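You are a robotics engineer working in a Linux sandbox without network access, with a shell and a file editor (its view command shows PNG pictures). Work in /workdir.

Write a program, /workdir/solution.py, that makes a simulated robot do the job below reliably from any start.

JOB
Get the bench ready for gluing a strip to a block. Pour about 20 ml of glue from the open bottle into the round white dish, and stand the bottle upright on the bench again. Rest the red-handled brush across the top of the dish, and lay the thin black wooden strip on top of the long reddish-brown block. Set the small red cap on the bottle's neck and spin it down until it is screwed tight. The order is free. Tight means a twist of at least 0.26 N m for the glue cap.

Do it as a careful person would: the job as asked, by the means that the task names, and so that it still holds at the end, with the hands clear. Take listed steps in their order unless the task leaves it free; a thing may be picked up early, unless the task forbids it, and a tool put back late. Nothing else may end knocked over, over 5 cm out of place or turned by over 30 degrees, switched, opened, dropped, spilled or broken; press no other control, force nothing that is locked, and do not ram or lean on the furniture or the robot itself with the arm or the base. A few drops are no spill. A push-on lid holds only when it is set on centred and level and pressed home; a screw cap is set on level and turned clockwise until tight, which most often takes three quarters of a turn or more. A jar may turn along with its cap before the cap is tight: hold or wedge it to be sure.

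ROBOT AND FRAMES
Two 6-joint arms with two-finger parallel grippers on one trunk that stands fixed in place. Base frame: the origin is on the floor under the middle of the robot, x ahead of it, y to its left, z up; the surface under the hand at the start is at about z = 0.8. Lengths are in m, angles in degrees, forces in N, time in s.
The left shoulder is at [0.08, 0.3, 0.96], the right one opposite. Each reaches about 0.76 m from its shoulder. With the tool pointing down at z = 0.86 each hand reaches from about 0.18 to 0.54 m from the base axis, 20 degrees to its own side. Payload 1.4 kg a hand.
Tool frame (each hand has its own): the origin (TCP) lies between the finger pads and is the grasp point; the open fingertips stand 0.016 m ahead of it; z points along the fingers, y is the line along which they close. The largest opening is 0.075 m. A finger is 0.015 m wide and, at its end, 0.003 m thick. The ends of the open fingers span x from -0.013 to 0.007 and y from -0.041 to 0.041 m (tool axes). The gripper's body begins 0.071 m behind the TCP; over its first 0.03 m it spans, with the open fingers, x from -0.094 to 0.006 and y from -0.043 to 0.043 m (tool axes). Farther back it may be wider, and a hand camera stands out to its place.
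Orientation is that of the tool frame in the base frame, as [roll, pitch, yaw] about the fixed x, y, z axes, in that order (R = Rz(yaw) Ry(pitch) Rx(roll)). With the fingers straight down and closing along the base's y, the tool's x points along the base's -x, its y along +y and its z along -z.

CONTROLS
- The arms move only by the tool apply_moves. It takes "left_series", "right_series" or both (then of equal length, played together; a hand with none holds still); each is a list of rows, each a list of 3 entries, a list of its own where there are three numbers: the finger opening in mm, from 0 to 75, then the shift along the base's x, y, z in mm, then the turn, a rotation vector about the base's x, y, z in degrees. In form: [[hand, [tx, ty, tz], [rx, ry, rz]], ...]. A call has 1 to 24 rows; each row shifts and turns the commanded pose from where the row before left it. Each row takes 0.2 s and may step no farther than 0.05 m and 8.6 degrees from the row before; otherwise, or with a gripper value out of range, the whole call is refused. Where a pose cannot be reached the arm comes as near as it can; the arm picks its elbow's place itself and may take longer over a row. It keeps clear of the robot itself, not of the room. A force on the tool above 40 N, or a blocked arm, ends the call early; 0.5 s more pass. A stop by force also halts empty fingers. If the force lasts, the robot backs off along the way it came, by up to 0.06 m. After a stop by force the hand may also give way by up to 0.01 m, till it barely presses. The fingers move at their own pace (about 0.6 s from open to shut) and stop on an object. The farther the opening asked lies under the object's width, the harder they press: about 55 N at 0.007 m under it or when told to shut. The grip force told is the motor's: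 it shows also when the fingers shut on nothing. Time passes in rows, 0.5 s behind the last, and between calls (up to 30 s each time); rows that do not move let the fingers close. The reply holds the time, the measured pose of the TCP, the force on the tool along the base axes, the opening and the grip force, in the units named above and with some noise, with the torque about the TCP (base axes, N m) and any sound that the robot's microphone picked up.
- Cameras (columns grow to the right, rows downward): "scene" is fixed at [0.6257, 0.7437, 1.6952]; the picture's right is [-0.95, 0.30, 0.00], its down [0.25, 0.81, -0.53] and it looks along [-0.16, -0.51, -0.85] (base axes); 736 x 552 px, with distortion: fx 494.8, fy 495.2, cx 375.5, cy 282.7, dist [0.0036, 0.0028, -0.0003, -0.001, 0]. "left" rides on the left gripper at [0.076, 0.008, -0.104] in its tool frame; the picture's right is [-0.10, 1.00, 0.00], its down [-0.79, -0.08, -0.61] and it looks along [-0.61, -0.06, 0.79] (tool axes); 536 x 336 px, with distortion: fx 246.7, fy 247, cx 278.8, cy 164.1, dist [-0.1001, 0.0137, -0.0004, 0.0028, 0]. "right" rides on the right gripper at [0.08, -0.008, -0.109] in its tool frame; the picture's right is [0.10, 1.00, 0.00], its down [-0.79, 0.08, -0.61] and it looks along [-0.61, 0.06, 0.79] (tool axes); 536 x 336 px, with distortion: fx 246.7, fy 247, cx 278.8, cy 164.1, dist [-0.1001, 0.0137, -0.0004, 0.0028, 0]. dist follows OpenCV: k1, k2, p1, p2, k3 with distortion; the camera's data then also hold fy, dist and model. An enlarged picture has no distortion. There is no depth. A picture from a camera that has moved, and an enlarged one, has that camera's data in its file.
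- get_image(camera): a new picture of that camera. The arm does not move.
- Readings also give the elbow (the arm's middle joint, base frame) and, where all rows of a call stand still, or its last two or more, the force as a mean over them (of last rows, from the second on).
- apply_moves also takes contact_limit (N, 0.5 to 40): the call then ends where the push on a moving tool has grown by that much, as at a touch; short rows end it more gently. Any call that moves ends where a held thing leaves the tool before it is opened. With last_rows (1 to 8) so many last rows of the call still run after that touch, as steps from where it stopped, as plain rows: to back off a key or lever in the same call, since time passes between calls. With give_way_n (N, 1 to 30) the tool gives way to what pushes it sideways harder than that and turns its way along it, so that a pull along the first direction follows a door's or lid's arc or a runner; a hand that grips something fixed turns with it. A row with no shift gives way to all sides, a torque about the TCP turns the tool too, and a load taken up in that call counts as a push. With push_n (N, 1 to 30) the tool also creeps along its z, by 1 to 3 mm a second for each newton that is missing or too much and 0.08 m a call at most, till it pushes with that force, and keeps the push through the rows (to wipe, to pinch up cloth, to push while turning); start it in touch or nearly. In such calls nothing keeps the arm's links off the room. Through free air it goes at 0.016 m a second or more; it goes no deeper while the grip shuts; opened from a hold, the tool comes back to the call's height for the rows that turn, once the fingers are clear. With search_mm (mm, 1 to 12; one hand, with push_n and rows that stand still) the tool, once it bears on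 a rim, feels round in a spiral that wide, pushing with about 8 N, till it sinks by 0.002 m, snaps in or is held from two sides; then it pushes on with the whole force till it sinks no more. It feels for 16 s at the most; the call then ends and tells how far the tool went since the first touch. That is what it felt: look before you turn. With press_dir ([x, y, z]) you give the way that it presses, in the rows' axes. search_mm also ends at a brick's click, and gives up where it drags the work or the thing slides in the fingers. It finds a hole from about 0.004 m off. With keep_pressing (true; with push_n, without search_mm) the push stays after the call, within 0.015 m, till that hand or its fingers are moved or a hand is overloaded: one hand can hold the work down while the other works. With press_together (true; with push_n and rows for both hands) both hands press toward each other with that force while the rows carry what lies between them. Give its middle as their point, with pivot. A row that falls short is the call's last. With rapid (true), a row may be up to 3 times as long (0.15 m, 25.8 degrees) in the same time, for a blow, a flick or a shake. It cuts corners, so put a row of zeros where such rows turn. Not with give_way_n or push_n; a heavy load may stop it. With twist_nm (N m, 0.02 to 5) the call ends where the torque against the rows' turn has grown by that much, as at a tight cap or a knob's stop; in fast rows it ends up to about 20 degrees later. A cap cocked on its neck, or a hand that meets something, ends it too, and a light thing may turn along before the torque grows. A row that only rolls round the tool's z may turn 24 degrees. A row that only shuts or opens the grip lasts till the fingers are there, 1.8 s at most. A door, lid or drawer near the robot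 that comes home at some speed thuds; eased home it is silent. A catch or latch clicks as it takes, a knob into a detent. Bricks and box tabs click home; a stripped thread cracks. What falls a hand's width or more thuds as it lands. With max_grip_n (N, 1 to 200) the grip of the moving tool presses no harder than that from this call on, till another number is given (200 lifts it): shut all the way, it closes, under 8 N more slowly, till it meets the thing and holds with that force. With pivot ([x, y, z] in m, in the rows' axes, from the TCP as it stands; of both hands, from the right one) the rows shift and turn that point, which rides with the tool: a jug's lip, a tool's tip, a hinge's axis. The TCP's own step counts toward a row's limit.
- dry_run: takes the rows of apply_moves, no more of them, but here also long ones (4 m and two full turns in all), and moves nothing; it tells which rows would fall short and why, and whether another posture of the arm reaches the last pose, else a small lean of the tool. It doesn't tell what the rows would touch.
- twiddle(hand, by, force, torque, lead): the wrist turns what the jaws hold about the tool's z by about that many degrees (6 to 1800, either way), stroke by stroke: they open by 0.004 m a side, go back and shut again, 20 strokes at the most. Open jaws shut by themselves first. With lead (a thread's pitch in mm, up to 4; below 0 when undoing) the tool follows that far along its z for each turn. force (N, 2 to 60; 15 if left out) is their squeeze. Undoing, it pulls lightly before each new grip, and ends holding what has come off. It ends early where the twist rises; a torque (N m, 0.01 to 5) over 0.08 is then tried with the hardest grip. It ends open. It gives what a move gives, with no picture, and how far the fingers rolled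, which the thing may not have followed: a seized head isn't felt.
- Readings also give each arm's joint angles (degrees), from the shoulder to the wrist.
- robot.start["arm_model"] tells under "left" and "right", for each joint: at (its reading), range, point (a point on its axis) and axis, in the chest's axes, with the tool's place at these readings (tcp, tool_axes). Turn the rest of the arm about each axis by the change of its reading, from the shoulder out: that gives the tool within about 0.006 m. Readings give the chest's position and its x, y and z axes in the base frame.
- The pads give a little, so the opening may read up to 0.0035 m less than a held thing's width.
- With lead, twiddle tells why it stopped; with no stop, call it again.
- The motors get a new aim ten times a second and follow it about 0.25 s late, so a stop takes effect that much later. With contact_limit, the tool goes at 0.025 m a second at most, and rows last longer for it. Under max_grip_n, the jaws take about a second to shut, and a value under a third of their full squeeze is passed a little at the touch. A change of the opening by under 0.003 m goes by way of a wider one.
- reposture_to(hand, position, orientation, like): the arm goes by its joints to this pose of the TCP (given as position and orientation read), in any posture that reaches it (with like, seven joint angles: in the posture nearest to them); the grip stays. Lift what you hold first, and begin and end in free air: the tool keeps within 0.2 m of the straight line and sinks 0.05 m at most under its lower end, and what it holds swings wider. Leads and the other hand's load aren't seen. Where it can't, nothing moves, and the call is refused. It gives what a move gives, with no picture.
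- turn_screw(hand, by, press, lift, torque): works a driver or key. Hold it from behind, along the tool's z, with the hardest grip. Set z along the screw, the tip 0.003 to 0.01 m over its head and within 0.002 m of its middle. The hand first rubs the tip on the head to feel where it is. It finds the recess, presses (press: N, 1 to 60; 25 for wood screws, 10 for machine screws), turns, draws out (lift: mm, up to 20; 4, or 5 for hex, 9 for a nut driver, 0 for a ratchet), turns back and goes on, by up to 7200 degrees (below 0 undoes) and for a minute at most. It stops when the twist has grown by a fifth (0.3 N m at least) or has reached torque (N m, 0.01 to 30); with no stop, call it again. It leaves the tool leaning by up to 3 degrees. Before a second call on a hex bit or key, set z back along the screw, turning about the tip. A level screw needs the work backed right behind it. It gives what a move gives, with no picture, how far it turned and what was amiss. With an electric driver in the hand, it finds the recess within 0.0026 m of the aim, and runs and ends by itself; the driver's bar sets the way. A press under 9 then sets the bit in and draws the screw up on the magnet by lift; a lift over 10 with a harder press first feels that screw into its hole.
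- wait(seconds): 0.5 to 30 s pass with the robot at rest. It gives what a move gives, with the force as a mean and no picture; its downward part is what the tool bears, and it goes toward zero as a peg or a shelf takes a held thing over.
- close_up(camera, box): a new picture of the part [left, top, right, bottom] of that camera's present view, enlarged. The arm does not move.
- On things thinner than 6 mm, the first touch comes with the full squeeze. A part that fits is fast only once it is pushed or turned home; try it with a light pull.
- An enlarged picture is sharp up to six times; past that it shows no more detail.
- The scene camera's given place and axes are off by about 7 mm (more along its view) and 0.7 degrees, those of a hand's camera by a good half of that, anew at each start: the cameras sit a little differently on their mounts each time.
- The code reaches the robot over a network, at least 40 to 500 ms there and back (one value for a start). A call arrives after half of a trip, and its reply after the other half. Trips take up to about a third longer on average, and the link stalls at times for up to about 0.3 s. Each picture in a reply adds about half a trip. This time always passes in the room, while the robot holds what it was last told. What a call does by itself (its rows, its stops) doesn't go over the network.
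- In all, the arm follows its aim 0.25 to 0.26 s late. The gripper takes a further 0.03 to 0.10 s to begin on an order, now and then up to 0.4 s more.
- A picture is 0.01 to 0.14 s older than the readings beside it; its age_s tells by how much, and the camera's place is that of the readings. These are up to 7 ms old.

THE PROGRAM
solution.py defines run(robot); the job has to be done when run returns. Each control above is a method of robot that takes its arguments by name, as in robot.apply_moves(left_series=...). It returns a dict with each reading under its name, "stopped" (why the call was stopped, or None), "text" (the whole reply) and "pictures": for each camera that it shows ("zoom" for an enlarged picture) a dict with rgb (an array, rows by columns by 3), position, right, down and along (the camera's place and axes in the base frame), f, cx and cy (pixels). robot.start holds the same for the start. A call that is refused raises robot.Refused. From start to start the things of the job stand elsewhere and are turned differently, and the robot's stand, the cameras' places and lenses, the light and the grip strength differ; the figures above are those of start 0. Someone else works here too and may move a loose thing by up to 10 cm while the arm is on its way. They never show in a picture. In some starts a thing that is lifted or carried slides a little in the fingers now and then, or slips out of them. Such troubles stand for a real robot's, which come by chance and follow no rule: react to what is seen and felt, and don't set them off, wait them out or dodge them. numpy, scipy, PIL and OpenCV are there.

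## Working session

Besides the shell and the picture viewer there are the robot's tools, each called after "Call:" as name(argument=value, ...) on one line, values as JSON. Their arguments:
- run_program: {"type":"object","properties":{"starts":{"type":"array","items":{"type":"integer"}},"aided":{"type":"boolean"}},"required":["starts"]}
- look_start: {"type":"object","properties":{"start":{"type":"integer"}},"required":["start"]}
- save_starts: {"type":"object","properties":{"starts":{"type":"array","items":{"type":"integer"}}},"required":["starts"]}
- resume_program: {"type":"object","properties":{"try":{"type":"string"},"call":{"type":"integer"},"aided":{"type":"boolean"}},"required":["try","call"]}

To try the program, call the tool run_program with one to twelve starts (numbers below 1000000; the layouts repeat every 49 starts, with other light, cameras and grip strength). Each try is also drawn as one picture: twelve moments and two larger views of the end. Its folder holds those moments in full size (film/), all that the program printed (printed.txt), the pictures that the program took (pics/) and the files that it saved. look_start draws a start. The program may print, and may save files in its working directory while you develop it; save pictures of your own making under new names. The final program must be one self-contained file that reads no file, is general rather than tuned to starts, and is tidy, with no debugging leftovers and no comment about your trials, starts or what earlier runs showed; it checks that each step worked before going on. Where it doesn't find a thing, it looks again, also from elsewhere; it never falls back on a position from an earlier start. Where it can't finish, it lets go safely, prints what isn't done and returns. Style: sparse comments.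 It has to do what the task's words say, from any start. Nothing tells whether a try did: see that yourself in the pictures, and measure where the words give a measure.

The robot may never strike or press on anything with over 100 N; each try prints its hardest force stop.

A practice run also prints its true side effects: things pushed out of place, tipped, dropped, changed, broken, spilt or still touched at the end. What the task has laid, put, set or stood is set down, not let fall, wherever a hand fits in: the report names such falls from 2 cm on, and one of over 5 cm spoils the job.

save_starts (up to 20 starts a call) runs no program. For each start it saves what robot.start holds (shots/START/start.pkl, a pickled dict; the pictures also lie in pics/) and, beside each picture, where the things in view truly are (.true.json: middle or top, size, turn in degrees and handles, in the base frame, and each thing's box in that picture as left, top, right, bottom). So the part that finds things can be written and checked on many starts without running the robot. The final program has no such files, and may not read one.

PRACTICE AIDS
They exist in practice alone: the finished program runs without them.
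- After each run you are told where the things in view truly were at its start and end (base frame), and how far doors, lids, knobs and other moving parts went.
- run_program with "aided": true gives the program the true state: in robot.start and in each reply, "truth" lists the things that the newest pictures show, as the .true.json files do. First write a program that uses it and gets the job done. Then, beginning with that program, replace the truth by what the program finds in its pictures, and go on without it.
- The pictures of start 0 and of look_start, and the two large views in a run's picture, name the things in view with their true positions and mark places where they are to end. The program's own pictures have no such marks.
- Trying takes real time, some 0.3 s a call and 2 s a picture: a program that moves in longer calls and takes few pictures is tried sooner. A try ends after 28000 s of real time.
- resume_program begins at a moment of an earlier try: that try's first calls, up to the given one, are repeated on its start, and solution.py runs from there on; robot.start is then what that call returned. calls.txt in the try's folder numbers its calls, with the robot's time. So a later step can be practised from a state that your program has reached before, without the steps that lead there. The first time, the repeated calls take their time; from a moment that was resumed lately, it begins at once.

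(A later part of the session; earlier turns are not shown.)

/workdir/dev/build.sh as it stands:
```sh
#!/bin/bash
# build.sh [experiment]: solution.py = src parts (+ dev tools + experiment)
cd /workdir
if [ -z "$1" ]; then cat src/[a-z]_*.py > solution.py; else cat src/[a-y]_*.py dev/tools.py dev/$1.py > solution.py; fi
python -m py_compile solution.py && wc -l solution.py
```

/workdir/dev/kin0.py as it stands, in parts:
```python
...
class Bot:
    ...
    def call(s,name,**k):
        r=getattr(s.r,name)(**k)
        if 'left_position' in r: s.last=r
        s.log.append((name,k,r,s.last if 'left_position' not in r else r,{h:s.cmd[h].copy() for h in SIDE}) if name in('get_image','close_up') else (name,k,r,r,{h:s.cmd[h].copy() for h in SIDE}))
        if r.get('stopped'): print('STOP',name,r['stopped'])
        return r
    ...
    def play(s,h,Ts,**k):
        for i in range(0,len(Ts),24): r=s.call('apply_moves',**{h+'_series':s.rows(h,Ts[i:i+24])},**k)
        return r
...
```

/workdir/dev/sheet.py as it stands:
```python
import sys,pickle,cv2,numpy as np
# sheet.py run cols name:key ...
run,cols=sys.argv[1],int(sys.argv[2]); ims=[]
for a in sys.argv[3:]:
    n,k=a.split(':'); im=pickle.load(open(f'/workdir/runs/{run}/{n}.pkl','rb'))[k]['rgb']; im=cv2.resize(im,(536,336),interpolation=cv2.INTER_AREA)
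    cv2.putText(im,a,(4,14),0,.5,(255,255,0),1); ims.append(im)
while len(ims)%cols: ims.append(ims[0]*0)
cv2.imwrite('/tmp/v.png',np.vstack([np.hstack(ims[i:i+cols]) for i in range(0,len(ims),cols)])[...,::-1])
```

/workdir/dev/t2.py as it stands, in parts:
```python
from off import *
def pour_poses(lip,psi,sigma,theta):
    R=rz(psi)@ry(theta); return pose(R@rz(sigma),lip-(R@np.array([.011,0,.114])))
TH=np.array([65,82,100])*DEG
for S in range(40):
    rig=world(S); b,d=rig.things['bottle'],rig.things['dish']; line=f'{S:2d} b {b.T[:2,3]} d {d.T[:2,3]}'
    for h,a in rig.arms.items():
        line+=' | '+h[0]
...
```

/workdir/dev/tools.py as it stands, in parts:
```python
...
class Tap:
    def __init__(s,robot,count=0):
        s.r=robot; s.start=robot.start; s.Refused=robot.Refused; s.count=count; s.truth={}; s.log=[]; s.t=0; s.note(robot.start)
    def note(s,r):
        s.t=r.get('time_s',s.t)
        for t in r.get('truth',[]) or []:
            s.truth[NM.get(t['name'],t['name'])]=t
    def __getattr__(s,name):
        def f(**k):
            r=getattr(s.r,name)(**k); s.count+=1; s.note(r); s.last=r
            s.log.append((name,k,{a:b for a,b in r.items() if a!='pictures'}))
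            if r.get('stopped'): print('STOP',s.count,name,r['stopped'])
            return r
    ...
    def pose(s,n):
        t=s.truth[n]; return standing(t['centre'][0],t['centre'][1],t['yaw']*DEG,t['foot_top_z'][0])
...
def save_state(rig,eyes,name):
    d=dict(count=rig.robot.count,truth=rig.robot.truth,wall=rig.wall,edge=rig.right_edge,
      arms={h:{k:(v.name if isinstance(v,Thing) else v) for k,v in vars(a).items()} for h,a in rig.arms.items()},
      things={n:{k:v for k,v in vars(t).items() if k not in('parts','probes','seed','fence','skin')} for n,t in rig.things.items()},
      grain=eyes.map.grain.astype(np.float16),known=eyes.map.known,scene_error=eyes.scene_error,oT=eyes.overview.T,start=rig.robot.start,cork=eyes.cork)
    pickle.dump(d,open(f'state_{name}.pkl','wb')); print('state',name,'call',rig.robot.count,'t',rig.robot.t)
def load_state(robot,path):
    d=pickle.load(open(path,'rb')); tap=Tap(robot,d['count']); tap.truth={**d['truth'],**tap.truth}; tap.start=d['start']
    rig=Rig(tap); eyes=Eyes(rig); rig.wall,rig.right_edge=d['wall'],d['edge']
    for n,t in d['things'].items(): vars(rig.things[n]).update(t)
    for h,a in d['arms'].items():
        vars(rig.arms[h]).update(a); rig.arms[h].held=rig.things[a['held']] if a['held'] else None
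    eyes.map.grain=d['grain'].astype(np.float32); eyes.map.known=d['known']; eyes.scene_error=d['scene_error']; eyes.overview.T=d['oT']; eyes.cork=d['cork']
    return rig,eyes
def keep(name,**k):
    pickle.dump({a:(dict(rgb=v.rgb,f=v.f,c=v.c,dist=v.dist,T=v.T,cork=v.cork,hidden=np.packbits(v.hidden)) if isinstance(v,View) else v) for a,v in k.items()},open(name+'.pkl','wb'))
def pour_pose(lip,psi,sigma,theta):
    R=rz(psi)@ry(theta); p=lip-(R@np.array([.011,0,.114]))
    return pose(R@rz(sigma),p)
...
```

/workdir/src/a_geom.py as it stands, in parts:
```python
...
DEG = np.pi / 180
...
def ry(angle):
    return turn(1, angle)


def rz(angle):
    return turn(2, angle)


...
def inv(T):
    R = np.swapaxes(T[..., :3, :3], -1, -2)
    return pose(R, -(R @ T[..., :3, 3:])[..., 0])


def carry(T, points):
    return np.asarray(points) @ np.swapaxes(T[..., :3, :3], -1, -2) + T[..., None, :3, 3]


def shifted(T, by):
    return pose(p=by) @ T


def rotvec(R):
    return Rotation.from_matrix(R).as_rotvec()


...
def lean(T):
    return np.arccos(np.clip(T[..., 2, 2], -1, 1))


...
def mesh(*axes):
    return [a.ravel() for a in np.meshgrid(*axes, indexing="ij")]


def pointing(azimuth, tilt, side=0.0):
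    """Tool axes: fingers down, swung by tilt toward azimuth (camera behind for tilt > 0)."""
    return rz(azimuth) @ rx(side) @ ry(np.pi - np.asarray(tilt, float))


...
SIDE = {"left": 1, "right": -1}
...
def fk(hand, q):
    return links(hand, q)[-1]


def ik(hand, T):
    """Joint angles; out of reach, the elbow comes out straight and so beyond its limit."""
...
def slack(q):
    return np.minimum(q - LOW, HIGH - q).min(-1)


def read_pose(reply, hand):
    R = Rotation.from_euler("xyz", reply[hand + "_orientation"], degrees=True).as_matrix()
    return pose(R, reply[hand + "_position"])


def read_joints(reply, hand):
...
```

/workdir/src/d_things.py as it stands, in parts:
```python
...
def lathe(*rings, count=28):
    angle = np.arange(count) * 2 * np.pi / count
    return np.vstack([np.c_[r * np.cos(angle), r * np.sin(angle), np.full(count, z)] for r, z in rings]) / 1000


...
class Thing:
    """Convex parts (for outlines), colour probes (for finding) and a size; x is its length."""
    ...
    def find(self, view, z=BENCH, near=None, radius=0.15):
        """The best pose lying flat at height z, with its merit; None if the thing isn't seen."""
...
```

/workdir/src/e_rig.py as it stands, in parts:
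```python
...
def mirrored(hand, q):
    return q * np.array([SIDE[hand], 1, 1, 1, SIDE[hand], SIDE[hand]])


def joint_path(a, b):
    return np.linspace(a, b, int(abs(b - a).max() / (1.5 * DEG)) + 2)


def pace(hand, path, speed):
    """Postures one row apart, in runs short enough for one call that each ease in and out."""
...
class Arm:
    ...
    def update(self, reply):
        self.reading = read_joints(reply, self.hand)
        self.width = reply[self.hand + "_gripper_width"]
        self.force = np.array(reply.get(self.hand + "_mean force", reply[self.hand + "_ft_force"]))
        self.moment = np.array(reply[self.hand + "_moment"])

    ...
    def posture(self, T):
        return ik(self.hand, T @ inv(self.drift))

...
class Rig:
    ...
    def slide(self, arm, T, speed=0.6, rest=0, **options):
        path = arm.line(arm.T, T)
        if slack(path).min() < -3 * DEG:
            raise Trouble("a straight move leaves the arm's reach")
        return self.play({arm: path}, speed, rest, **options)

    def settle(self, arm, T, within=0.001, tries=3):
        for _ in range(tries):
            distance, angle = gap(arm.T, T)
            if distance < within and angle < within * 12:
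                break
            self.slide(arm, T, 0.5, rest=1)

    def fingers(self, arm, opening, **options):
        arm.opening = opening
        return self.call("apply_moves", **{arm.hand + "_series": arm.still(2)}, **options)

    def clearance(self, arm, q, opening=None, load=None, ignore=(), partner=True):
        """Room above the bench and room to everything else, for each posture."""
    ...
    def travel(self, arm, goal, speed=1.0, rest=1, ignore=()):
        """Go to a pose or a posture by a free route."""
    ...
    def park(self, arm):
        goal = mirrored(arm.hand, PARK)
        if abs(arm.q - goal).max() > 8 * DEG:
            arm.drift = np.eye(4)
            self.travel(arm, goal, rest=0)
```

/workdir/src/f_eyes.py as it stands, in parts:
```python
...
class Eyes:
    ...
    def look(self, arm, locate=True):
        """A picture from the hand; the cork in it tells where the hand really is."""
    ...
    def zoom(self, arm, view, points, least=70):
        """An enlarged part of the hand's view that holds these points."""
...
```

```bash
cd /workdir; python - <<'E'
s=open('dev/tools.py').read()
s=s.replace("r=getattr(s.r,name)(**k); s.count+=1; s.note(r); s.last=r","w=time.time(); t=s.t; r=getattr(s.r,name)(**k); s.count+=1; s.note(r); s.last=r; a=s.wall.setdefault(name,[0,0,0]); a[0]+=1; a[1]+=time.time()-w; a[2]+=s.t-t")
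s=s.replace("s.log=[]; s.t=0;","s.log=[]; s.t=0; s.wall={};")
s=s[:s.index('def pour_pose')]
s+='''def pour_poses(lip,psi,sigma,theta):
    R=rz(psi)@ry(theta); return pose(R@rz(sigma),lip-(R@np.array([.011,0,.114])))
def ring(T,r,z): return carry(T,lathe((r,z[0]),(r,z[1])))
def extra(r): return [l for l in r['text'].split('\\n') if not l.startswith(('left_','right_','chest','time_s','left joints','right joints'))]
'''
open('dev/tools.py','w').write(s)
E
cat > dev/x3.py <<'E'
def run(robot):
    rig,eyes=load_state(robot,'/workdir/runs/007_start1/state_survey.pkl'); tap=rig.robot
    L,R=rig.arms['left'],rig.arms['right']; b,d=rig.things['bottle'],rig.things['dish']
    rig.park(L)
    G=pose(pointing(0,-62*DEG),[0,0,.066]); T=pose(rz(np.arange(0,360,5)*DEG),b.T[:3,3])@G; q=R.posture(T)
    fl,room=rig.clearance(R,q,ignore=[b]); s=np.minimum(slack(q),slack(R.posture(T@pose(p=[0,0,-.05]))))/DEG; k=np.argmax(np.minimum(s/1000,room)); print('grasp',k*5,s[k],fl[k],room[k])
    G=T[k]; P=shifted(G,-.05*G[:3,2]); rig.travel(R,P); v=eyes.look(R); print(v.located,R.drift[:3,3]*1000); keep('pre',v=v)
    f=b.find(v,near=b.T[:3,3]); print('bottle',f and (f[0][:3,3]*1000,f[1]),b.T[:3,3]*1000)
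    rig.settle(R,P); rig.slide(R,G,.4,rest=1); rig.settle(R,G); v=eyes.look(R); keep('at',v=v); print(v.located,R.drift[:3,3]*1000); rig.settle(R,G)
    r=rig.fingers(R,0,max_grip_n=35); print(R.width,r['right_gripper_force'],extra(r)); R.held,R.hold=b,inv(R.T)@b.T
    save_state(rig,eyes,'held')
    rig.slide(R,shifted(R.T,[0,0,.03]),.3,rest=2); v=eyes.look(R); keep('lift',v=v,hold=R.hold,mount=R.mount); print(v.located,R.drift[:3,3]*1000,rotvec(R.drift[:3,:3])/DEG,R.force,tap.truth['bottle'],b.T[:3,3]*1000)
    lip=d.T[:3,3]+[0,0,.08]; best=None; th=np.arange(65,101,7)*DEG
    for psi,sg in zip(*mesh(np.arange(0,360,10)*DEG,np.arange(0,360,10)*DEG)):
        T=pour_poses(lip,psi,sg,th)@inv(R.hold); q=R.posture(T); s=slack(q).min()
        if s<5*DEG: continue
        fl,room=rig.clearance(R,q)
        if fl.min()<.008 or room.min()<.005: continue
        m=(T[2]@R.mount)[2,3]+min(s/DEG,12)/300
        if best is None or m>best[0]: best=m,psi,sg,q,fl,room
    m,psi,sg,q,fl,room=best; print(m,psi/DEG,sg/DEG,q[[0,-1]]/DEG,fl*1000,room*1000)
    at=lambda t:pour_poses(lip,psi,sg,t*DEG)@inv(R.hold)
    path=R.posture(np.array([shifted(at(t),[0,0,.06*max(65-t,0)/55]) for t in np.arange(10,66,2.)]))
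    print('slack',slack(path)/DEG); fl,room=rig.clearance(R,path); print(fl.min(),room.min())
    k=np.argmax(slack(path)>3*DEG); path=path[k:]
    R.held=None; b.T=None; b0=Thing.__new__(Thing); vars(b0).update(vars(b)); b0.name='x'; R.held=b0
    rig.travel(R,path[0],.5); R.held=b; rig.play({R:path},.5,rest=2)
    v=eyes.look(R); print(v.located,R.drift[:3,3]*1000); keep('r0',v=v,d=eyes.zoom(R,v,ring(d.T,38,(0,35))))
    keep('plan',lip=lip,psi=psi,sg=sg); save_state(rig,eyes,'ready'); print(tap.wall)
    for t in np.arange(74,95,2):
        rig.slide(R,at(t),.3,rest=5); v=eyes.look(R); keep(f'p{t}',v=v,t=tap.t,tilt=lean(b.T)/DEG,b=b.T)
        print(t,tap.t,round(lean(b.T)/DEG,1),tap.truth['bottle'].get('tilt'),v.located,R.force,extra(tap.log[-2][2]))
    rig.slide(R,at(68),.5,rest=2); v=eyes.look(R); keep('end',v=v,z=eyes.zoom(R,v,ring(d.T,38,(0,35)))); print(tap.truth['dish'],tap.truth['bottle']); print(tap.wall)
E
dev/build.sh x3
```

```text
1104 solution.py
```

Call:
resume_program(try="007_start1", call=21, aided=true)

```text
start 1: the program ran to its end; ended at 97 s after 42 calls; force stops 0; side effects: glue tipped; spilled 80 ml or g; glue is still touched; something was spilt; picture: runs/009_start1/film.png
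truly, at the start (base frame, m): glue bottle middle [0.423, 0.109, 0.857], turned 100.0 degrees; glue dish middle [0.639, -0.141, 0.817], turned -142.0 degrees; cork-faced assembly bench top [0.54, 0.07, 0.8], turned -180.0 degrees; glue brush middle [0.545, 0.365, 0.808], turned 62.0 degrees; ebony strip middle [0.388, -0.087, 0.803], turned 82.0 degrees; mahogany block middle [0.379, -0.267, 0.809], turned -96.0 degrees; glue cap middle [0.469, 0.17, 0.812], turned -180.0 degrees; felt buffing block middle [0.639, 0.19, 0.815], turned -180.0 degrees
truly, at the end (base frame, m): glue bottle middle [0.637, -0.04, 0.867], turned 18.0 degrees; glue dish middle [0.639, -0.141, 0.817], turned -142.0 degrees; cork-faced assembly bench top [0.54, 0.07, 0.8], turned -180.0 degrees; glue brush middle [0.545, 0.365, 0.808], turned 62.0 degrees; ebony strip middle [0.388, -0.087, 0.803], turned 82.0 degrees; mahogany block middle [0.379, -0.267, 0.809], turned -96.0 degrees; felt buffing block middle [0.639, 0.19, 0.815], turned -180.0 degrees; glue cap middle [0.469, 0.17, 0.812], turned -180.0 degrees
grasp 160 19.998897023648677 0.00459861815941176 0.03448662374786371
True [-1.98 -5.67  1.83]
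bottle (array([427.27, 107.37, 800.  ]), np.float64(0.6765030308785525)) [423. 109. 800.]
True [-3.17 -5.56  2.03]
0.0525 30.1 []
state held call 31 t 49.2
True [-1.42 -5.67  1.05] [-0.22  0.27 -0.83] [-0.09  0.65 -0.44] {'name': 'glue bottle', 'centre': [0.428, 0.108, 0.857], 'size': [0.053, 0.053, 0.114], 'yaw': 100.0, 'tilt': 0, 'foot_top_z': [0.8, 0.914]} [425.99 108.39 840.49]
0.9984113853224887 270.0 150.0 [[ 25.08  63.17  39.93  49.86   5.29 -78.83]
 [ 15.79  47.14  68.62  22.4  -26.93 -67.66]] [18.01 29.92 42.23 55.12 64.17 69.6 ] [10.55 14.65 19.64 25.11 30.73 36.14]
slack [-10.24 -10.24 -10.24 -10.24 -10.24 -10.24 -10.24 -10.24 -10.24 -10.24 -10.24 -10.24 -10.24 -10.24 -10.24 -10.24 -10.24 -10.24 -10.24 -10.24 -10.24 -10.24 -10.24  -4.19   3.04   7.62  11.29  14.47]
0.006914929980656681 -0.01502273230677953
True [-1.96 -2.11  4.94]
state ready call 38 t 62.0
{'apply_moves': [12, 65.82332682609558, 33.0], 'get_image': [4, 5.6139280796051025, 0.0], 'close_up': [1, 2.805791139602661, 0.0]}
74 66.2 73.4 92 True [ 4.26  2.41 -2.16] []
76 68.9 75.8 94 True [ 3.81  1.92 -1.88] []
78 71.5 78.3 96 True [ 7.5   3.16 -0.96] []
80 74.2 80.1 98 True [ 4.32  1.98 -1.63] []
82 76.8 82.1 100 True [ 8.77  3.48 -0.36] []
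84 79.5 84.0 102 True [ 0.58  0.73 -2.11] []
86 82.1 86.2 104 True [ 3.88  1.62 -1.46] []
88 84.8 87.8 105 True [ 2.81  1.19 -1.29] []
90 87.3 90.2 108 True [ 8.4   2.8  -0.45] []
92 90.0 92.2 109 True [ 8.59  2.8  -0.3 ] []
94 92.6 93.9 111 True [ 6.87  2.32 -0.44] []
{'name': 'glue dish', 'centre': [0.639, -0.141, 0.817], 'size': [0.07, 0.068, 0.035], 'yaw': -142.0, 'tilt': 0, 'foot_top_z': [0.8, 0.835]} {'name': 'glue bottle', 'centre': [0.637, -0.04, 0.867], 'size': [0.053, 0.053, 0.114], 'yaw': 18.0, 'tilt': 83, 'foot_top_z': [0.824, 0.91]}
{'apply_moves': [24, 485.0312910079956, 67.2], 'get_image': [16, 54.956666707992554, 0.0], 'close_up': [2, 4.268572568893433, 0.0]}
```

```bash
cd /workdir; python dev/sheet.py 009_start1 3 pre:v at:v lift:v r0:v r0:d p74:v p76:v p78:v p82:v p88:v end:v end:z; cat runs/009_start1/calls.txt | sed -n 20,70p | tr '\n' ';'
```

```text
20 28.3 s get_image;21 29.0 s get_image;22 33.6 s apply_moves;23 38.3 s apply_moves;24 38.6 s get_image;25 40.2 s apply_moves;26 41.5 s apply_moves;27 42.6 s apply_moves;28 45.1 s apply_moves;29 46.2 s apply_moves;30 46.5 s get_image;31 49.2 s apply_moves;32 51.7 s apply_moves;33 51.9 s get_image;34 56.5 s apply_moves;35 60.1 s apply_moves;36 62.0 s apply_moves;37 62.2 s get_image;38 62.7 s close_up;39 66.2 s apply_moves;40 66.3 s get_image;41 68.9 s apply_moves;42 69.2 s get_image;43 71.5 s apply_moves;44 71.8 s get_image;45 74.2 s apply_moves;46 74.5 s get_image;47 76.8 s apply_moves;48 77.1 s get_image;49 79.5 s apply_moves;50 79.7 s get_image;51 82.1 s apply_moves;52 82.4 s get_image;53 84.8 s apply_moves;54 84.9 s get_image;55 87.3 s apply_moves;56 87.6 s get_image;57 90.0 s apply_moves;58 90.2 s get_image;59 92.6 s apply_moves;60 92.8 s get_image;61 96.2 s apply_moves;62 96.4 s get_image;63 96.9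 s close_up;
```

View /tmp/v.png

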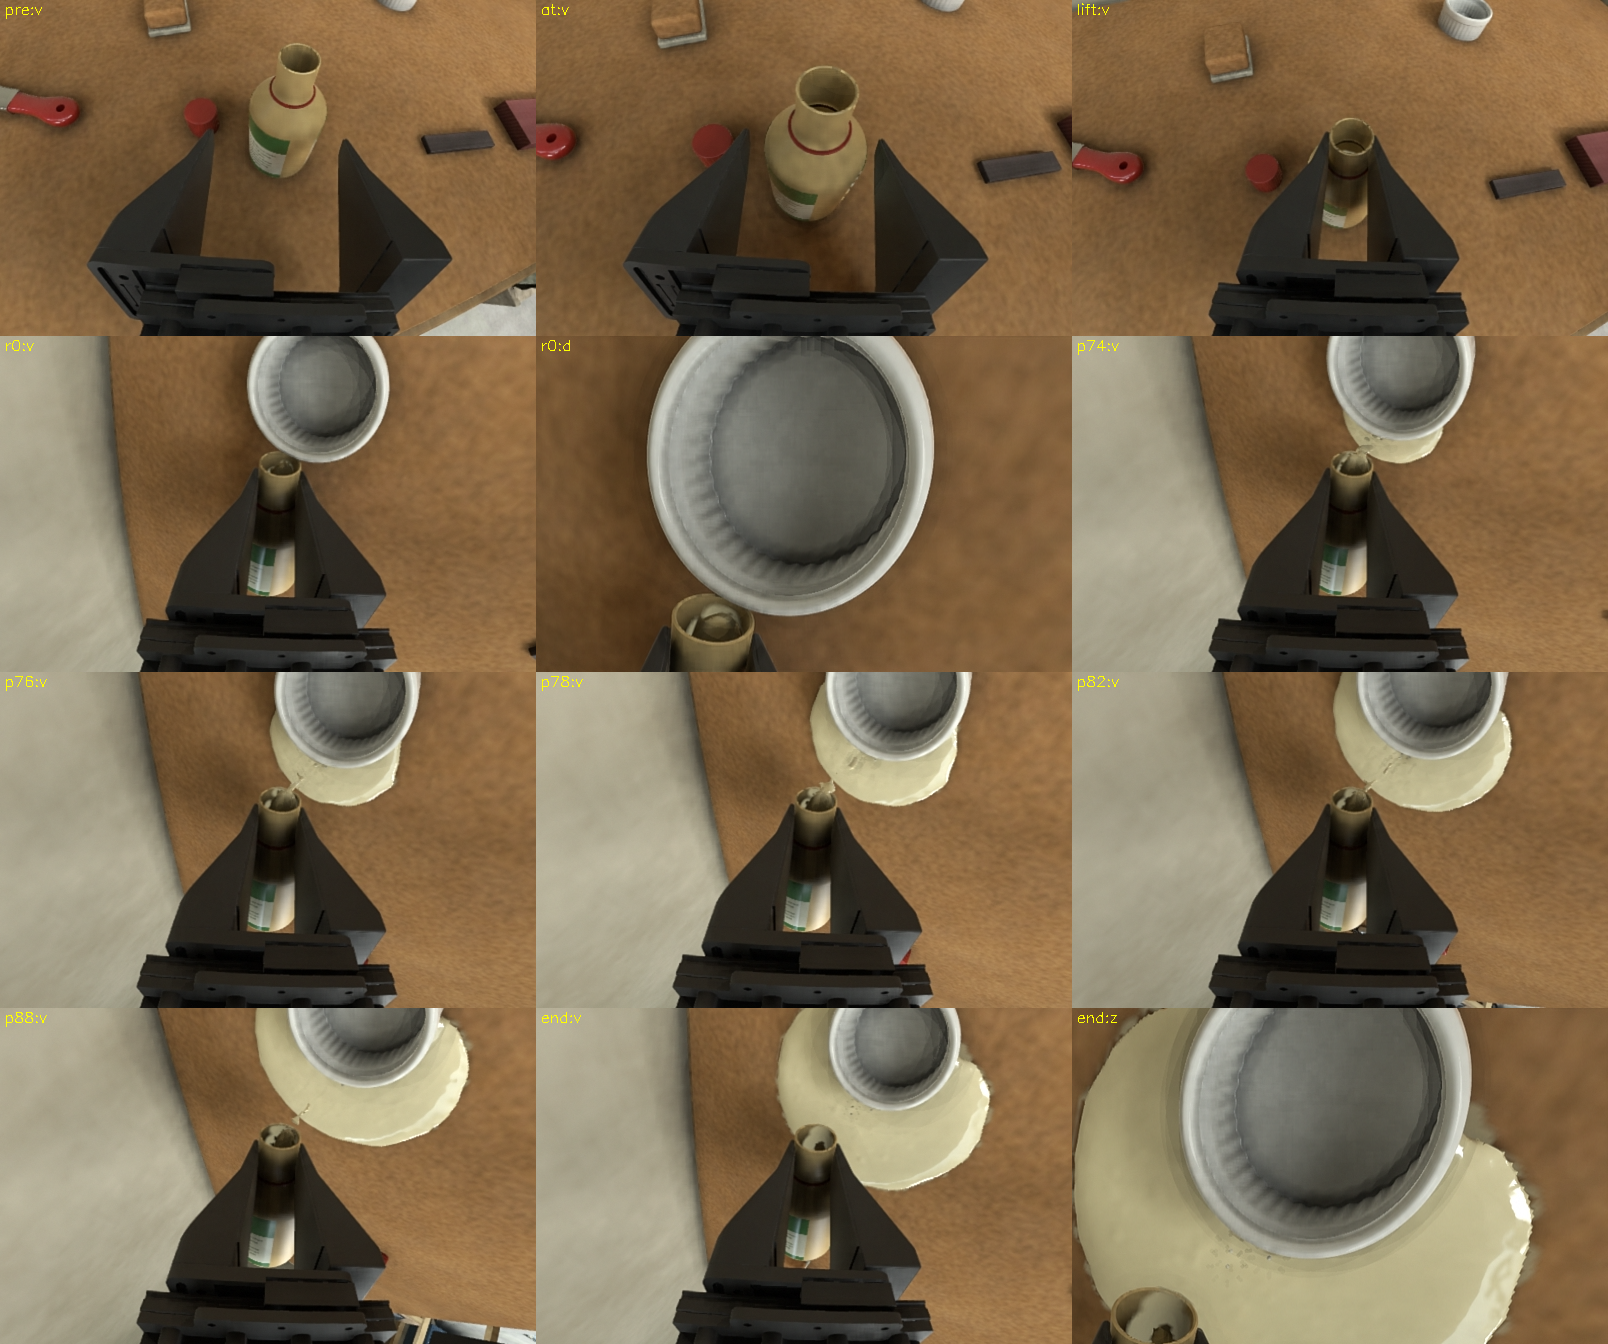

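```bash
cd /workdir; cat > dev/x4.py <<'E'
def run(robot):
    rig,eyes=load_state(robot,'/workdir/runs/007_start1/state_survey.pkl'); tap=rig.robot
    L,R=rig.arms['left'],rig.arms['right']; b,d=rig.things['bottle'],rig.things['dish']
    rig.park(L)
    for n,(t,h,deep,force) in enumerate([(-62,.066,0,35),(-62,.066,.008,35),(-55,.057,.004,35),(-48,.046,.004,35),(-48,.05,.004,15),(-30,.05,.002,35)]):
        def grasp(): return pose(rz(160*DEG),b.T[:3,3])@pose(pointing(0,t*DEG),[-deep,0,h])
        G=grasp(); P=shifted(G,-.05*G[:3,2])
        (rig.travel if n==0 else rig.slide)(R,P); v=eyes.look(R); f=b.find(v,near=b.T[:3,3]); print(n,t,h,deep,force,'seen',f and (f[0][:3,3]*1000,round(f[1],2)),'truth',tap.truth['bottle']['centre'],R.drift[:3,3]*1000)
        if f: b.T=f[0]
        G=grasp(); rig.slide(R,shifted(G,-.02*G[:3,2]),.5); rig.slide(R,G,.4,rest=1); rig.settle(R,G); print('  err',(R.T-G)[:3,3]*1000)
        r=rig.fingers(R,0,max_grip_n=force); print('  shut',R.width,r['right_gripper_force'],(R.T-G)[:3,3]*1000,R.force)
        r=rig.call('wait',seconds=1); print('  wait',R.width,r['right_gripper_force'],(R.T-G)[:3,3]*1000,R.force); keep(f's{n}',v=eyes.look(R))
        A=R.T; rig.slide(R,shifted(A,[0,0,.012]),.2,rest=3); print('  lift',R.width,(R.T-G)[:3,3]*1000,R.force); keep(f'l{n}',v=eyes.look(R),mount=R.mount); print('  ',tap.truth['bottle'],R.drift[:3,3]*1000)
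        rig.slide(R,shifted(A,[0,0,-.001]),.2,rest=2); print('  down',R.width,(R.T-G)[:3,3]*1000,R.force); rig.fingers(R,.075); rig.slide(R,P,.5)
    print(tap.wall)
E
dev/build.sh x4
```

```text
1086 solution.py
```

Call:
resume_program(try="007_start1", call=21, aided=true)

```text
start 1: the program ran to its end; ended at 153 s after 87 calls; force stops 0; side effects: none; picture: runs/010_start1/film.png
truly, at the start (base frame, m): glue bottle middle [0.423, 0.109, 0.857], turned 100.0 degrees; glue dish middle [0.639, -0.141, 0.817], turned -142.0 degrees; cork-faced assembly bench top [0.54, 0.07, 0.8], turned -180.0 degrees; glue brush middle [0.545, 0.365, 0.808], turned 62.0 degrees; ebony strip middle [0.388, -0.087, 0.803], turned 82.0 degrees; mahogany block middle [0.379, -0.267, 0.809], turned -96.0 degrees; glue cap middle [0.469, 0.17, 0.812], turned -180.0 degrees; felt buffing block middle [0.639, 0.19, 0.815], turned -180.0 degrees
truly, at the end (base frame, m): glue bottle middle [0.424, 0.105, 0.857], turned 99.0 degrees; glue dish middle [0.639, -0.141, 0.817], turned -142.0 degrees; cork-faced assembly bench top [0.54, 0.07, 0.8], turned -180.0 degrees; glue brush middle [0.545, 0.365, 0.808], turned 62.0 degrees; ebony strip middle [0.388, -0.087, 0.803], turned 82.0 degrees; mahogany block middle [0.379, -0.267, 0.809], turned -96.0 degrees; glue cap middle [0.469, 0.17, 0.812], turned -180.0 degrees; felt buffing block middle [0.639, 0.19, 0.815], turned -180.0 degrees
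47]
  shut 0.0519 29.5 [-1.03 -0.89  0.74] [ 1.26  4.18 -0.84]
  wait 0.0519 30.3 [-1.03 -0.89  0.74] [0.76 3.45 0.  ]
  lift 0.0519 [ 0.15 -3.6   2.62] [ 1.1   4.53 -3.75]
   {'name': 'glue bottle', 'centre': [0.421, 0.105, 0.859], 'size': [0.053, 0.053, 0.114], 'yaw': 99.0, 'tilt': 1, 'foot_top_z': [0.802, 0.917]} [-2.69 -4.61  2.98]
  down 0.0519 [ 0.12 -3.34 -0.33] [ 0.17  1.16 -1.28]
2 -55 0.057 0.004 35 seen None truth [0.422, 0.105, 0.857] [-2.99 -5.78  1.61]
  err [0.59 0.65 0.19]
  shut 0.0525 29.9 [0.78 0.65 0.26] [ 1.41  6.32 -0.52]
  wait 0.0525 29.7 [0.78 0.65 0.26] [1.26 6.18 0.01]
  lift 0.0525 [-0.08 -1.82  2.28] [ 1.5   6.37 -2.75]
   {'name': 'glue bottle', 'centre': [0.422, 0.107, 0.859], 'size': [0.053, 0.053, 0.114], 'yaw': 100.0, 'tilt': 1, 'foot_top_z': [0.801, 0.917]} [-3.51 -5.43  2.65]
  down 0.0525 [ 0.66 -0.54 -0.77] [ 0.41  2.59 -0.09]
3 -48 0.046 0.004 35 seen None truth [0.423, 0.107, 0.857] [-2.8  -5.36  2.56]
  err [-0.25 -0.73 -2.8 ]
  shut 0.0525 29.4 [-0.46 -0.83 -3.01] [-0.38 -0.38 -0.29]
  wait 0.0525 30.1 [-0.46 -0.83 -3.01] [-0.25 -0.18 -0.07]
  lift 0.0525 [-0.83 -3.84  0.51] [-0.6  -1.29 -3.51]
   {'name': 'glue bottle', 'centre': [0.422, 0.104, 0.86], 'size': [0.053, 0.053, 0.114], 'yaw': 100.0, 'tilt': 1, 'foot_top_z': [0.802, 0.918]} [-2.95 -5.31  3.22]
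  down 0.0525 [ 0.11 -0.31 -3.  ] [ 1.97  6.36 -1.43]
4 -48 0.05 0.004 15 seen None truth [0.424, 0.107, 0.857] [-1.52 -4.43  4.42]
  err [-0.41  0.11  1.29]
  shut 0.0527 15.5 [-0.11  0.61  1.41] [-0.02  0.01 -0.36]
  wait 0.0527 15.3 [-0.11  0.61  1.41] [-0.63 -2.08  0.25]
  lift 0.0527 [-1.49  0.18  3.13] [ 0.44  0.45 -3.11]
   {'name': 'glue bottle', 'centre': [0.424, 0.107, 0.857], 'size': [0.053, 0.053, 0.114], 'yaw': 99.0, 'tilt': 1, 'foot_top_z': [0.8, 0.915]} [-2.15 -4.77  3.76]
  down 0.0527 [-1.25  0.04  1.75] [-0.63 -0.85 -0.75]
5 -30 0.05 0.002 35 seen None truth [0.423, 0.107, 0.857] [-2.21 -6.17  1.81]
  err [ 0.24 -0.31 -2.02]
  shut 0.0526 30.7 [ 0.3  -0.8  -1.84] [ 2.51  5.78 -0.59]
  wait 0.0526 29.8 [ 0.3  -0.9  -1.84] [ 3.2   7.35 -0.13]
  lift 0.0526 [ 1.23 -0.42 10.54] [-2.79 -4.49 -2.42]
   {'name': 'glue bottle', 'centre': [0.424, 0.108, 0.871], 'size': [0.053, 0.053, 0.114], 'yaw': 99.0, 'tilt': 0, 'foot_top_z': [0.814, 0.928]} [-2.09 -5.66  3.17]
  down 0.0526 [ 1.09 -1.93 -3.43] [4.03 8.99 1.32]
{'apply_moves': [63, 70.8803939819336, 113.1], 'get_image': [18, 12.205434083938599, 0.0], 'wait': [6, 8.04519271850586, 10.400000000000013]}
```

```bash
cd /workdir; cat runs/010_start1/printed.txt;  python dev/sheet.py 010_start1 3 s0:v s1:v s2:v l0:v l1:v l2:v s3:v s4:v s5:v l3:v l4:v l5:v
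```

```text
0 -62 0.066 0 35 seen (array([426.86, 107.31, 800.  ]), np.float64(0.67)) truth [0.423, 0.109, 0.857] [-1.76 -5.56  1.58]
  err [0.23 1.04 4.12]
  shut 0.0523 29.9 [0.22 1.14 4.33] [-0.16 -0.59  0.5 ]
  wait 0.0523 29.7 [0.22 1.14 4.33] [-0.04 -0.43  0.79]
  lift 0.0523 [ 0.27 -1.9   5.1 ] [ 0.58  1.21 -3.82]
   {'name': 'glue bottle', 'centre': [0.422, 0.107, 0.857], 'size': [0.053, 0.053, 0.114], 'yaw': 99.0, 'tilt': 1, 'foot_top_z': [0.8, 0.915]} [-2.35 -4.59  3.58]
  down 0.0523 [ 0.89 -0.84  3.76] [ 1.18  5.3  -1.37]
1 -62 0.066 0.008 35 seen (array([427.  , 106.46, 800.  ]), np.float64(0.68)) truth [0.423, 0.108, 0.857] [-2.03 -5.88  1.07]
  err [-0.42  0.09  0.47]
  shut 0.0519 29.5 [-1.03 -0.89  0.74] [ 1.26  4.18 -0.84]
  wait 0.0519 30.3 [-1.03 -0.89  0.74] [0.76 3.45 0.  ]
  lift 0.0519 [ 0.15 -3.6   2.62] [ 1.1   4.53 -3.75]
   {'name': 'glue bottle', 'centre': [0.421, 0.105, 0.859], 'size': [0.053, 0.053, 0.114], 'yaw': 99.0, 'tilt': 1, 'foot_top_z': [0.802, 0.917]} [-2.69 -4.61  2.98]
  down 0.0519 [ 0.12 -3.34 -0.33] [ 0.17  1.16 -1.28]
2 -55 0.057 0.004 35 seen None truth [0.422, 0.105, 0.857] [-2.99 -5.78  1.61]
  err [0.59 0.65 0.19]
  shut 0.0525 29.9 [0.78 0.65 0.26] [ 1.41  6.32 -0.52]
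  wait 0.0525 29.7 [0.78 0.65 0.26] [1.26 6.18 0.01]
  lift 0.0525 [-0.08 -1.82  2.28] [ 1.5   6.37 -2.75]
   {'name': 'glue bottle', 'centre': [0.422, 0.107, 0.859], 'size': [0.053, 0.053, 0.114], 'yaw': 100.0, 'tilt': 1, 'foot_top_z': [0.801, 0.917]} [-3.51 -5.43  2.65]
  down 0.0525 [ 0.66 -0.54 -0.77] [ 0.41  2.59 -0.09]
3 -48 0.046 0.004 35 seen None truth [0.423, 0.107, 0.857] [-2.8  -5.36  2.56]
  err [-0.25 -0.73 -2.8 ]
  shut 0.0525 29.4 [-0.46 -0.83 -3.01] [-0.38 -0.38 -0.29]
  wait 0.0525 30.1 [-0.46 -0.83 -3.01] [-0.25 -0.18 -0.07]
  lift 0.0525 [-0.83 -3.84  0.51] [-0.6  -1.29 -3.51]
   {'name': 'glue bottle', 'centre': [0.422, 0.104, 0.86], 'size': [0.053, 0.053, 0.114], 'yaw': 100.0, 'tilt': 1, 'foot_top_z': [0.802, 0.918]} [-2.95 -5.31  3.22]
  down 0.0525 [ 0.11 -0.31 -3.  ] [ 1.97  6.36 -1.43]
4 -48 0.05 0.004 15 seen None truth [0.424, 0.107, 0.857] [-1.52 -4.43  4.42]
  err [-0.41  0.11  1.29]
  shut 0.0527 15.5 [-0.11  0.61  1.41] [-0.02  0.01 -0.36]
  wait 0.0527 15.3 [-0.11  0.61  1.41] [-0.63 -2.08  0.25]
  lift 0.0527 [-1.49  0.18  3.13] [ 0.44  0.45 -3.11]
   {'name': 'glue bottle', 'centre': [0.424, 0.107, 0.857], 'size': [0.053, 0.053, 0.114], 'yaw': 99.0, 'tilt': 1, 'foot_top_z': [0.8, 0.915]} [-2.15 -4.77  3.76]
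  down 0.0527 [-1.25  0.04  1.75] [-0.63 -0.85 -0.75]
5 -30 0.05 0.002 35 seen None truth [0.423, 0.107, 0.857] [-2.21 -6.17  1.81]
  err [ 0.24 -0.31 -2.02]
  shut 0.0526 30.7 [ 0.3  -0.8  -1.84] [ 2.51  5.78 -0.59]
  wait 0.0526 29.8 [ 0.3  -0.9  -1.84] [ 3.2   7.35 -0.13]
  lift 0.0526 [ 1.23 -0.42 10.54] [-2.79 -4.49 -2.42]
   {'name': 'glue bottle', 'centre': [0.424, 0.108, 0.871], 'size': [0.053, 0.053, 0.114], 'yaw': 99.0, 'tilt': 0, 'foot_top_z': [0.814, 0.928]} [-2.09 -5.66  3.17]
  down 0.0526 [ 1.09 -1.93 -3.43] [4.03 8.99 1.32]
{'apply_moves': [63, 70.8803939819336, 113.1], 'get_image': [18, 12.205434083938599, 0.0], 'wait': [6, 8.04519271850586, 10.400000000000013]}
```

```bash
cd /workdir; cat > dev/x5.py <<'E'
def run(robot):
    tap=Tap(robot); rng=np.random.default_rng(0); last=robot.start
    cmd={h:read_pose(last,h) for h in SIDE}; log=[]
    def send(Q,rest=0,tag=''):
        S={}
        for h in SIDE:
            rows=[]
            for q in Q:
                T=fk(h,mirrored(h,q)); rows.append([75,((T[:3,3]-cmd[h][:3,3])*1000).tolist(),(rotvec(T[:3,:3]@cmd[h][:3,:3].T)/DEG).tolist()]); cmd[h]=T
            S[h+'_series']=rows+[[75,[0,0,0],[0,0,0]]]*rest
        note(tap.apply_moves(**S),Q[-1],tag)
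    def note(r,q,tag): log.append((tag,r['time_s'],q,{h:mirrored(h,read_joints(r,h)) for h in SIDE},{h:np.r_[r[h+'_ft_force'],r[h+'_moment']] for h in SIDE}))
    q=ik('left',cmd['left'])
    for T in [pose(pointing(0,0),[.4,.3,.99]),pose(pointing(0,50*DEG),[.66,.25,.97]),pose(pointing(100*DEG,-55*DEG),[.48,.17,.98])]:
        g=ik('left',T)
        for run_ in pace('left',joint_path(q,g),.9): send(run_,0,'far')
        q=g; note(tap.wait(seconds=.5),q,'wait'); note(tap.wait(seconds=2),q,'wait')
        for k in range(22):
            if k<12: step=np.ones(6)*.3*(1 if k//6%2==0 else -1)*np.array([1,1,1,1,1,1])
            else: step=rng.normal(0,.6,6)
            q=q+step*DEG; send([q],1,'step')
            if k in(5,15): note(tap.wait(seconds=.5),q,'wait'); note(tap.wait(seconds=2),q,'wait')
    pickle.dump(log,open('fr.pkl','wb'))
E
dev/build.sh x5
```

```text
1094 solution.py
```

Call:
run_program(starts=[1,2], aided=true)

```text
start 1: the program ran to its end; ended at 120 s after 88 calls; force stops 0; side effects: none; picture: runs/011_start1/film.png
truly, at the start (base frame, m): glue bottle middle [0.423, 0.109, 0.857], turned 100.0 degrees; glue dish middle [0.639, -0.141, 0.817], turned -142.0 degrees; cork-faced assembly bench top [0.54, 0.07, 0.8], turned -180.0 degrees; glue brush middle [0.545, 0.365, 0.808], turned 62.0 degrees; ebony strip middle [0.388, -0.087, 0.803], turned 82.0 degrees; mahogany block middle [0.379, -0.267, 0.809], turned -96.0 degrees; glue cap middle [0.469, 0.17, 0.812], turned -180.0 degrees; felt buffing block middle [0.639, 0.19, 0.815], turned -180.0 degrees
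truly, at the end (base frame, m): glue bottle middle [0.423, 0.109, 0.857], turned 100.0 degrees; glue dish middle [0.639, -0.141, 0.817], turned -142.0 degrees; cork-faced assembly bench top [0.54, 0.07, 0.8], turned -180.0 degrees; glue brush middle [0.545, 0.365, 0.808], turned 62.0 degrees; ebony strip middle [0.388, -0.087, 0.803], turned 82.0 degrees; mahogany block middle [0.379, -0.267, 0.809], turned -96.0 degrees; glue cap middle [0.469, 0.17, 0.812], turned -180.0 degrees; felt buffing block middle [0.639, 0.19, 0.815], turned -180.0 degrees

start 2: the program ran to its end; ended at 112 s after 88 calls; force stops 0; side effects: none; picture: runs/011_start2/film.png
truly, at the start (base frame, m): glue bottle middle [0.692, 0.007, 0.857], turned 146.0 degrees; glue dish middle [0.483, -0.135, 0.817], turned -2.0 degrees; cork-faced assembly bench top [0.64, 0.22, 0.8], turned -180.0 degrees; glue brush middle [0.515, 0.365, 0.808], turned -128.0 degrees; ebony strip middle [0.434, -0.021, 0.803], turned 94.0 degrees; mahogany block middle [0.564, -0.375, 0.809], turned -178.0 degrees; glue cap middle [0.52, 0.137, 0.812], turned -180.0 degrees; felt buffing block middle [0.69, 0.157, 0.815], turned -180.0 degrees
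truly, at the end (base frame, m): glue bottle middle [0.692, 0.007, 0.857], turned 146.0 degrees; glue dish middle [0.483, -0.135, 0.817], turned -2.0 degrees; cork-faced assembly bench top [0.64, 0.22, 0.8], turned -180.0 degrees; glue brush middle [0.515, 0.365, 0.808], turned -128.0 degrees; ebony strip middle [0.434, -0.021, 0.803], turned 94.0 degrees; mahogany block middle [0.564, -0.375, 0.809], turned -178.0 degrees; glue cap middle [0.52, 0.137, 0.812], turned -180.0 degrees; felt buffing block middle [0.69, 0.157, 0.815], turned -180.0 degrees
```

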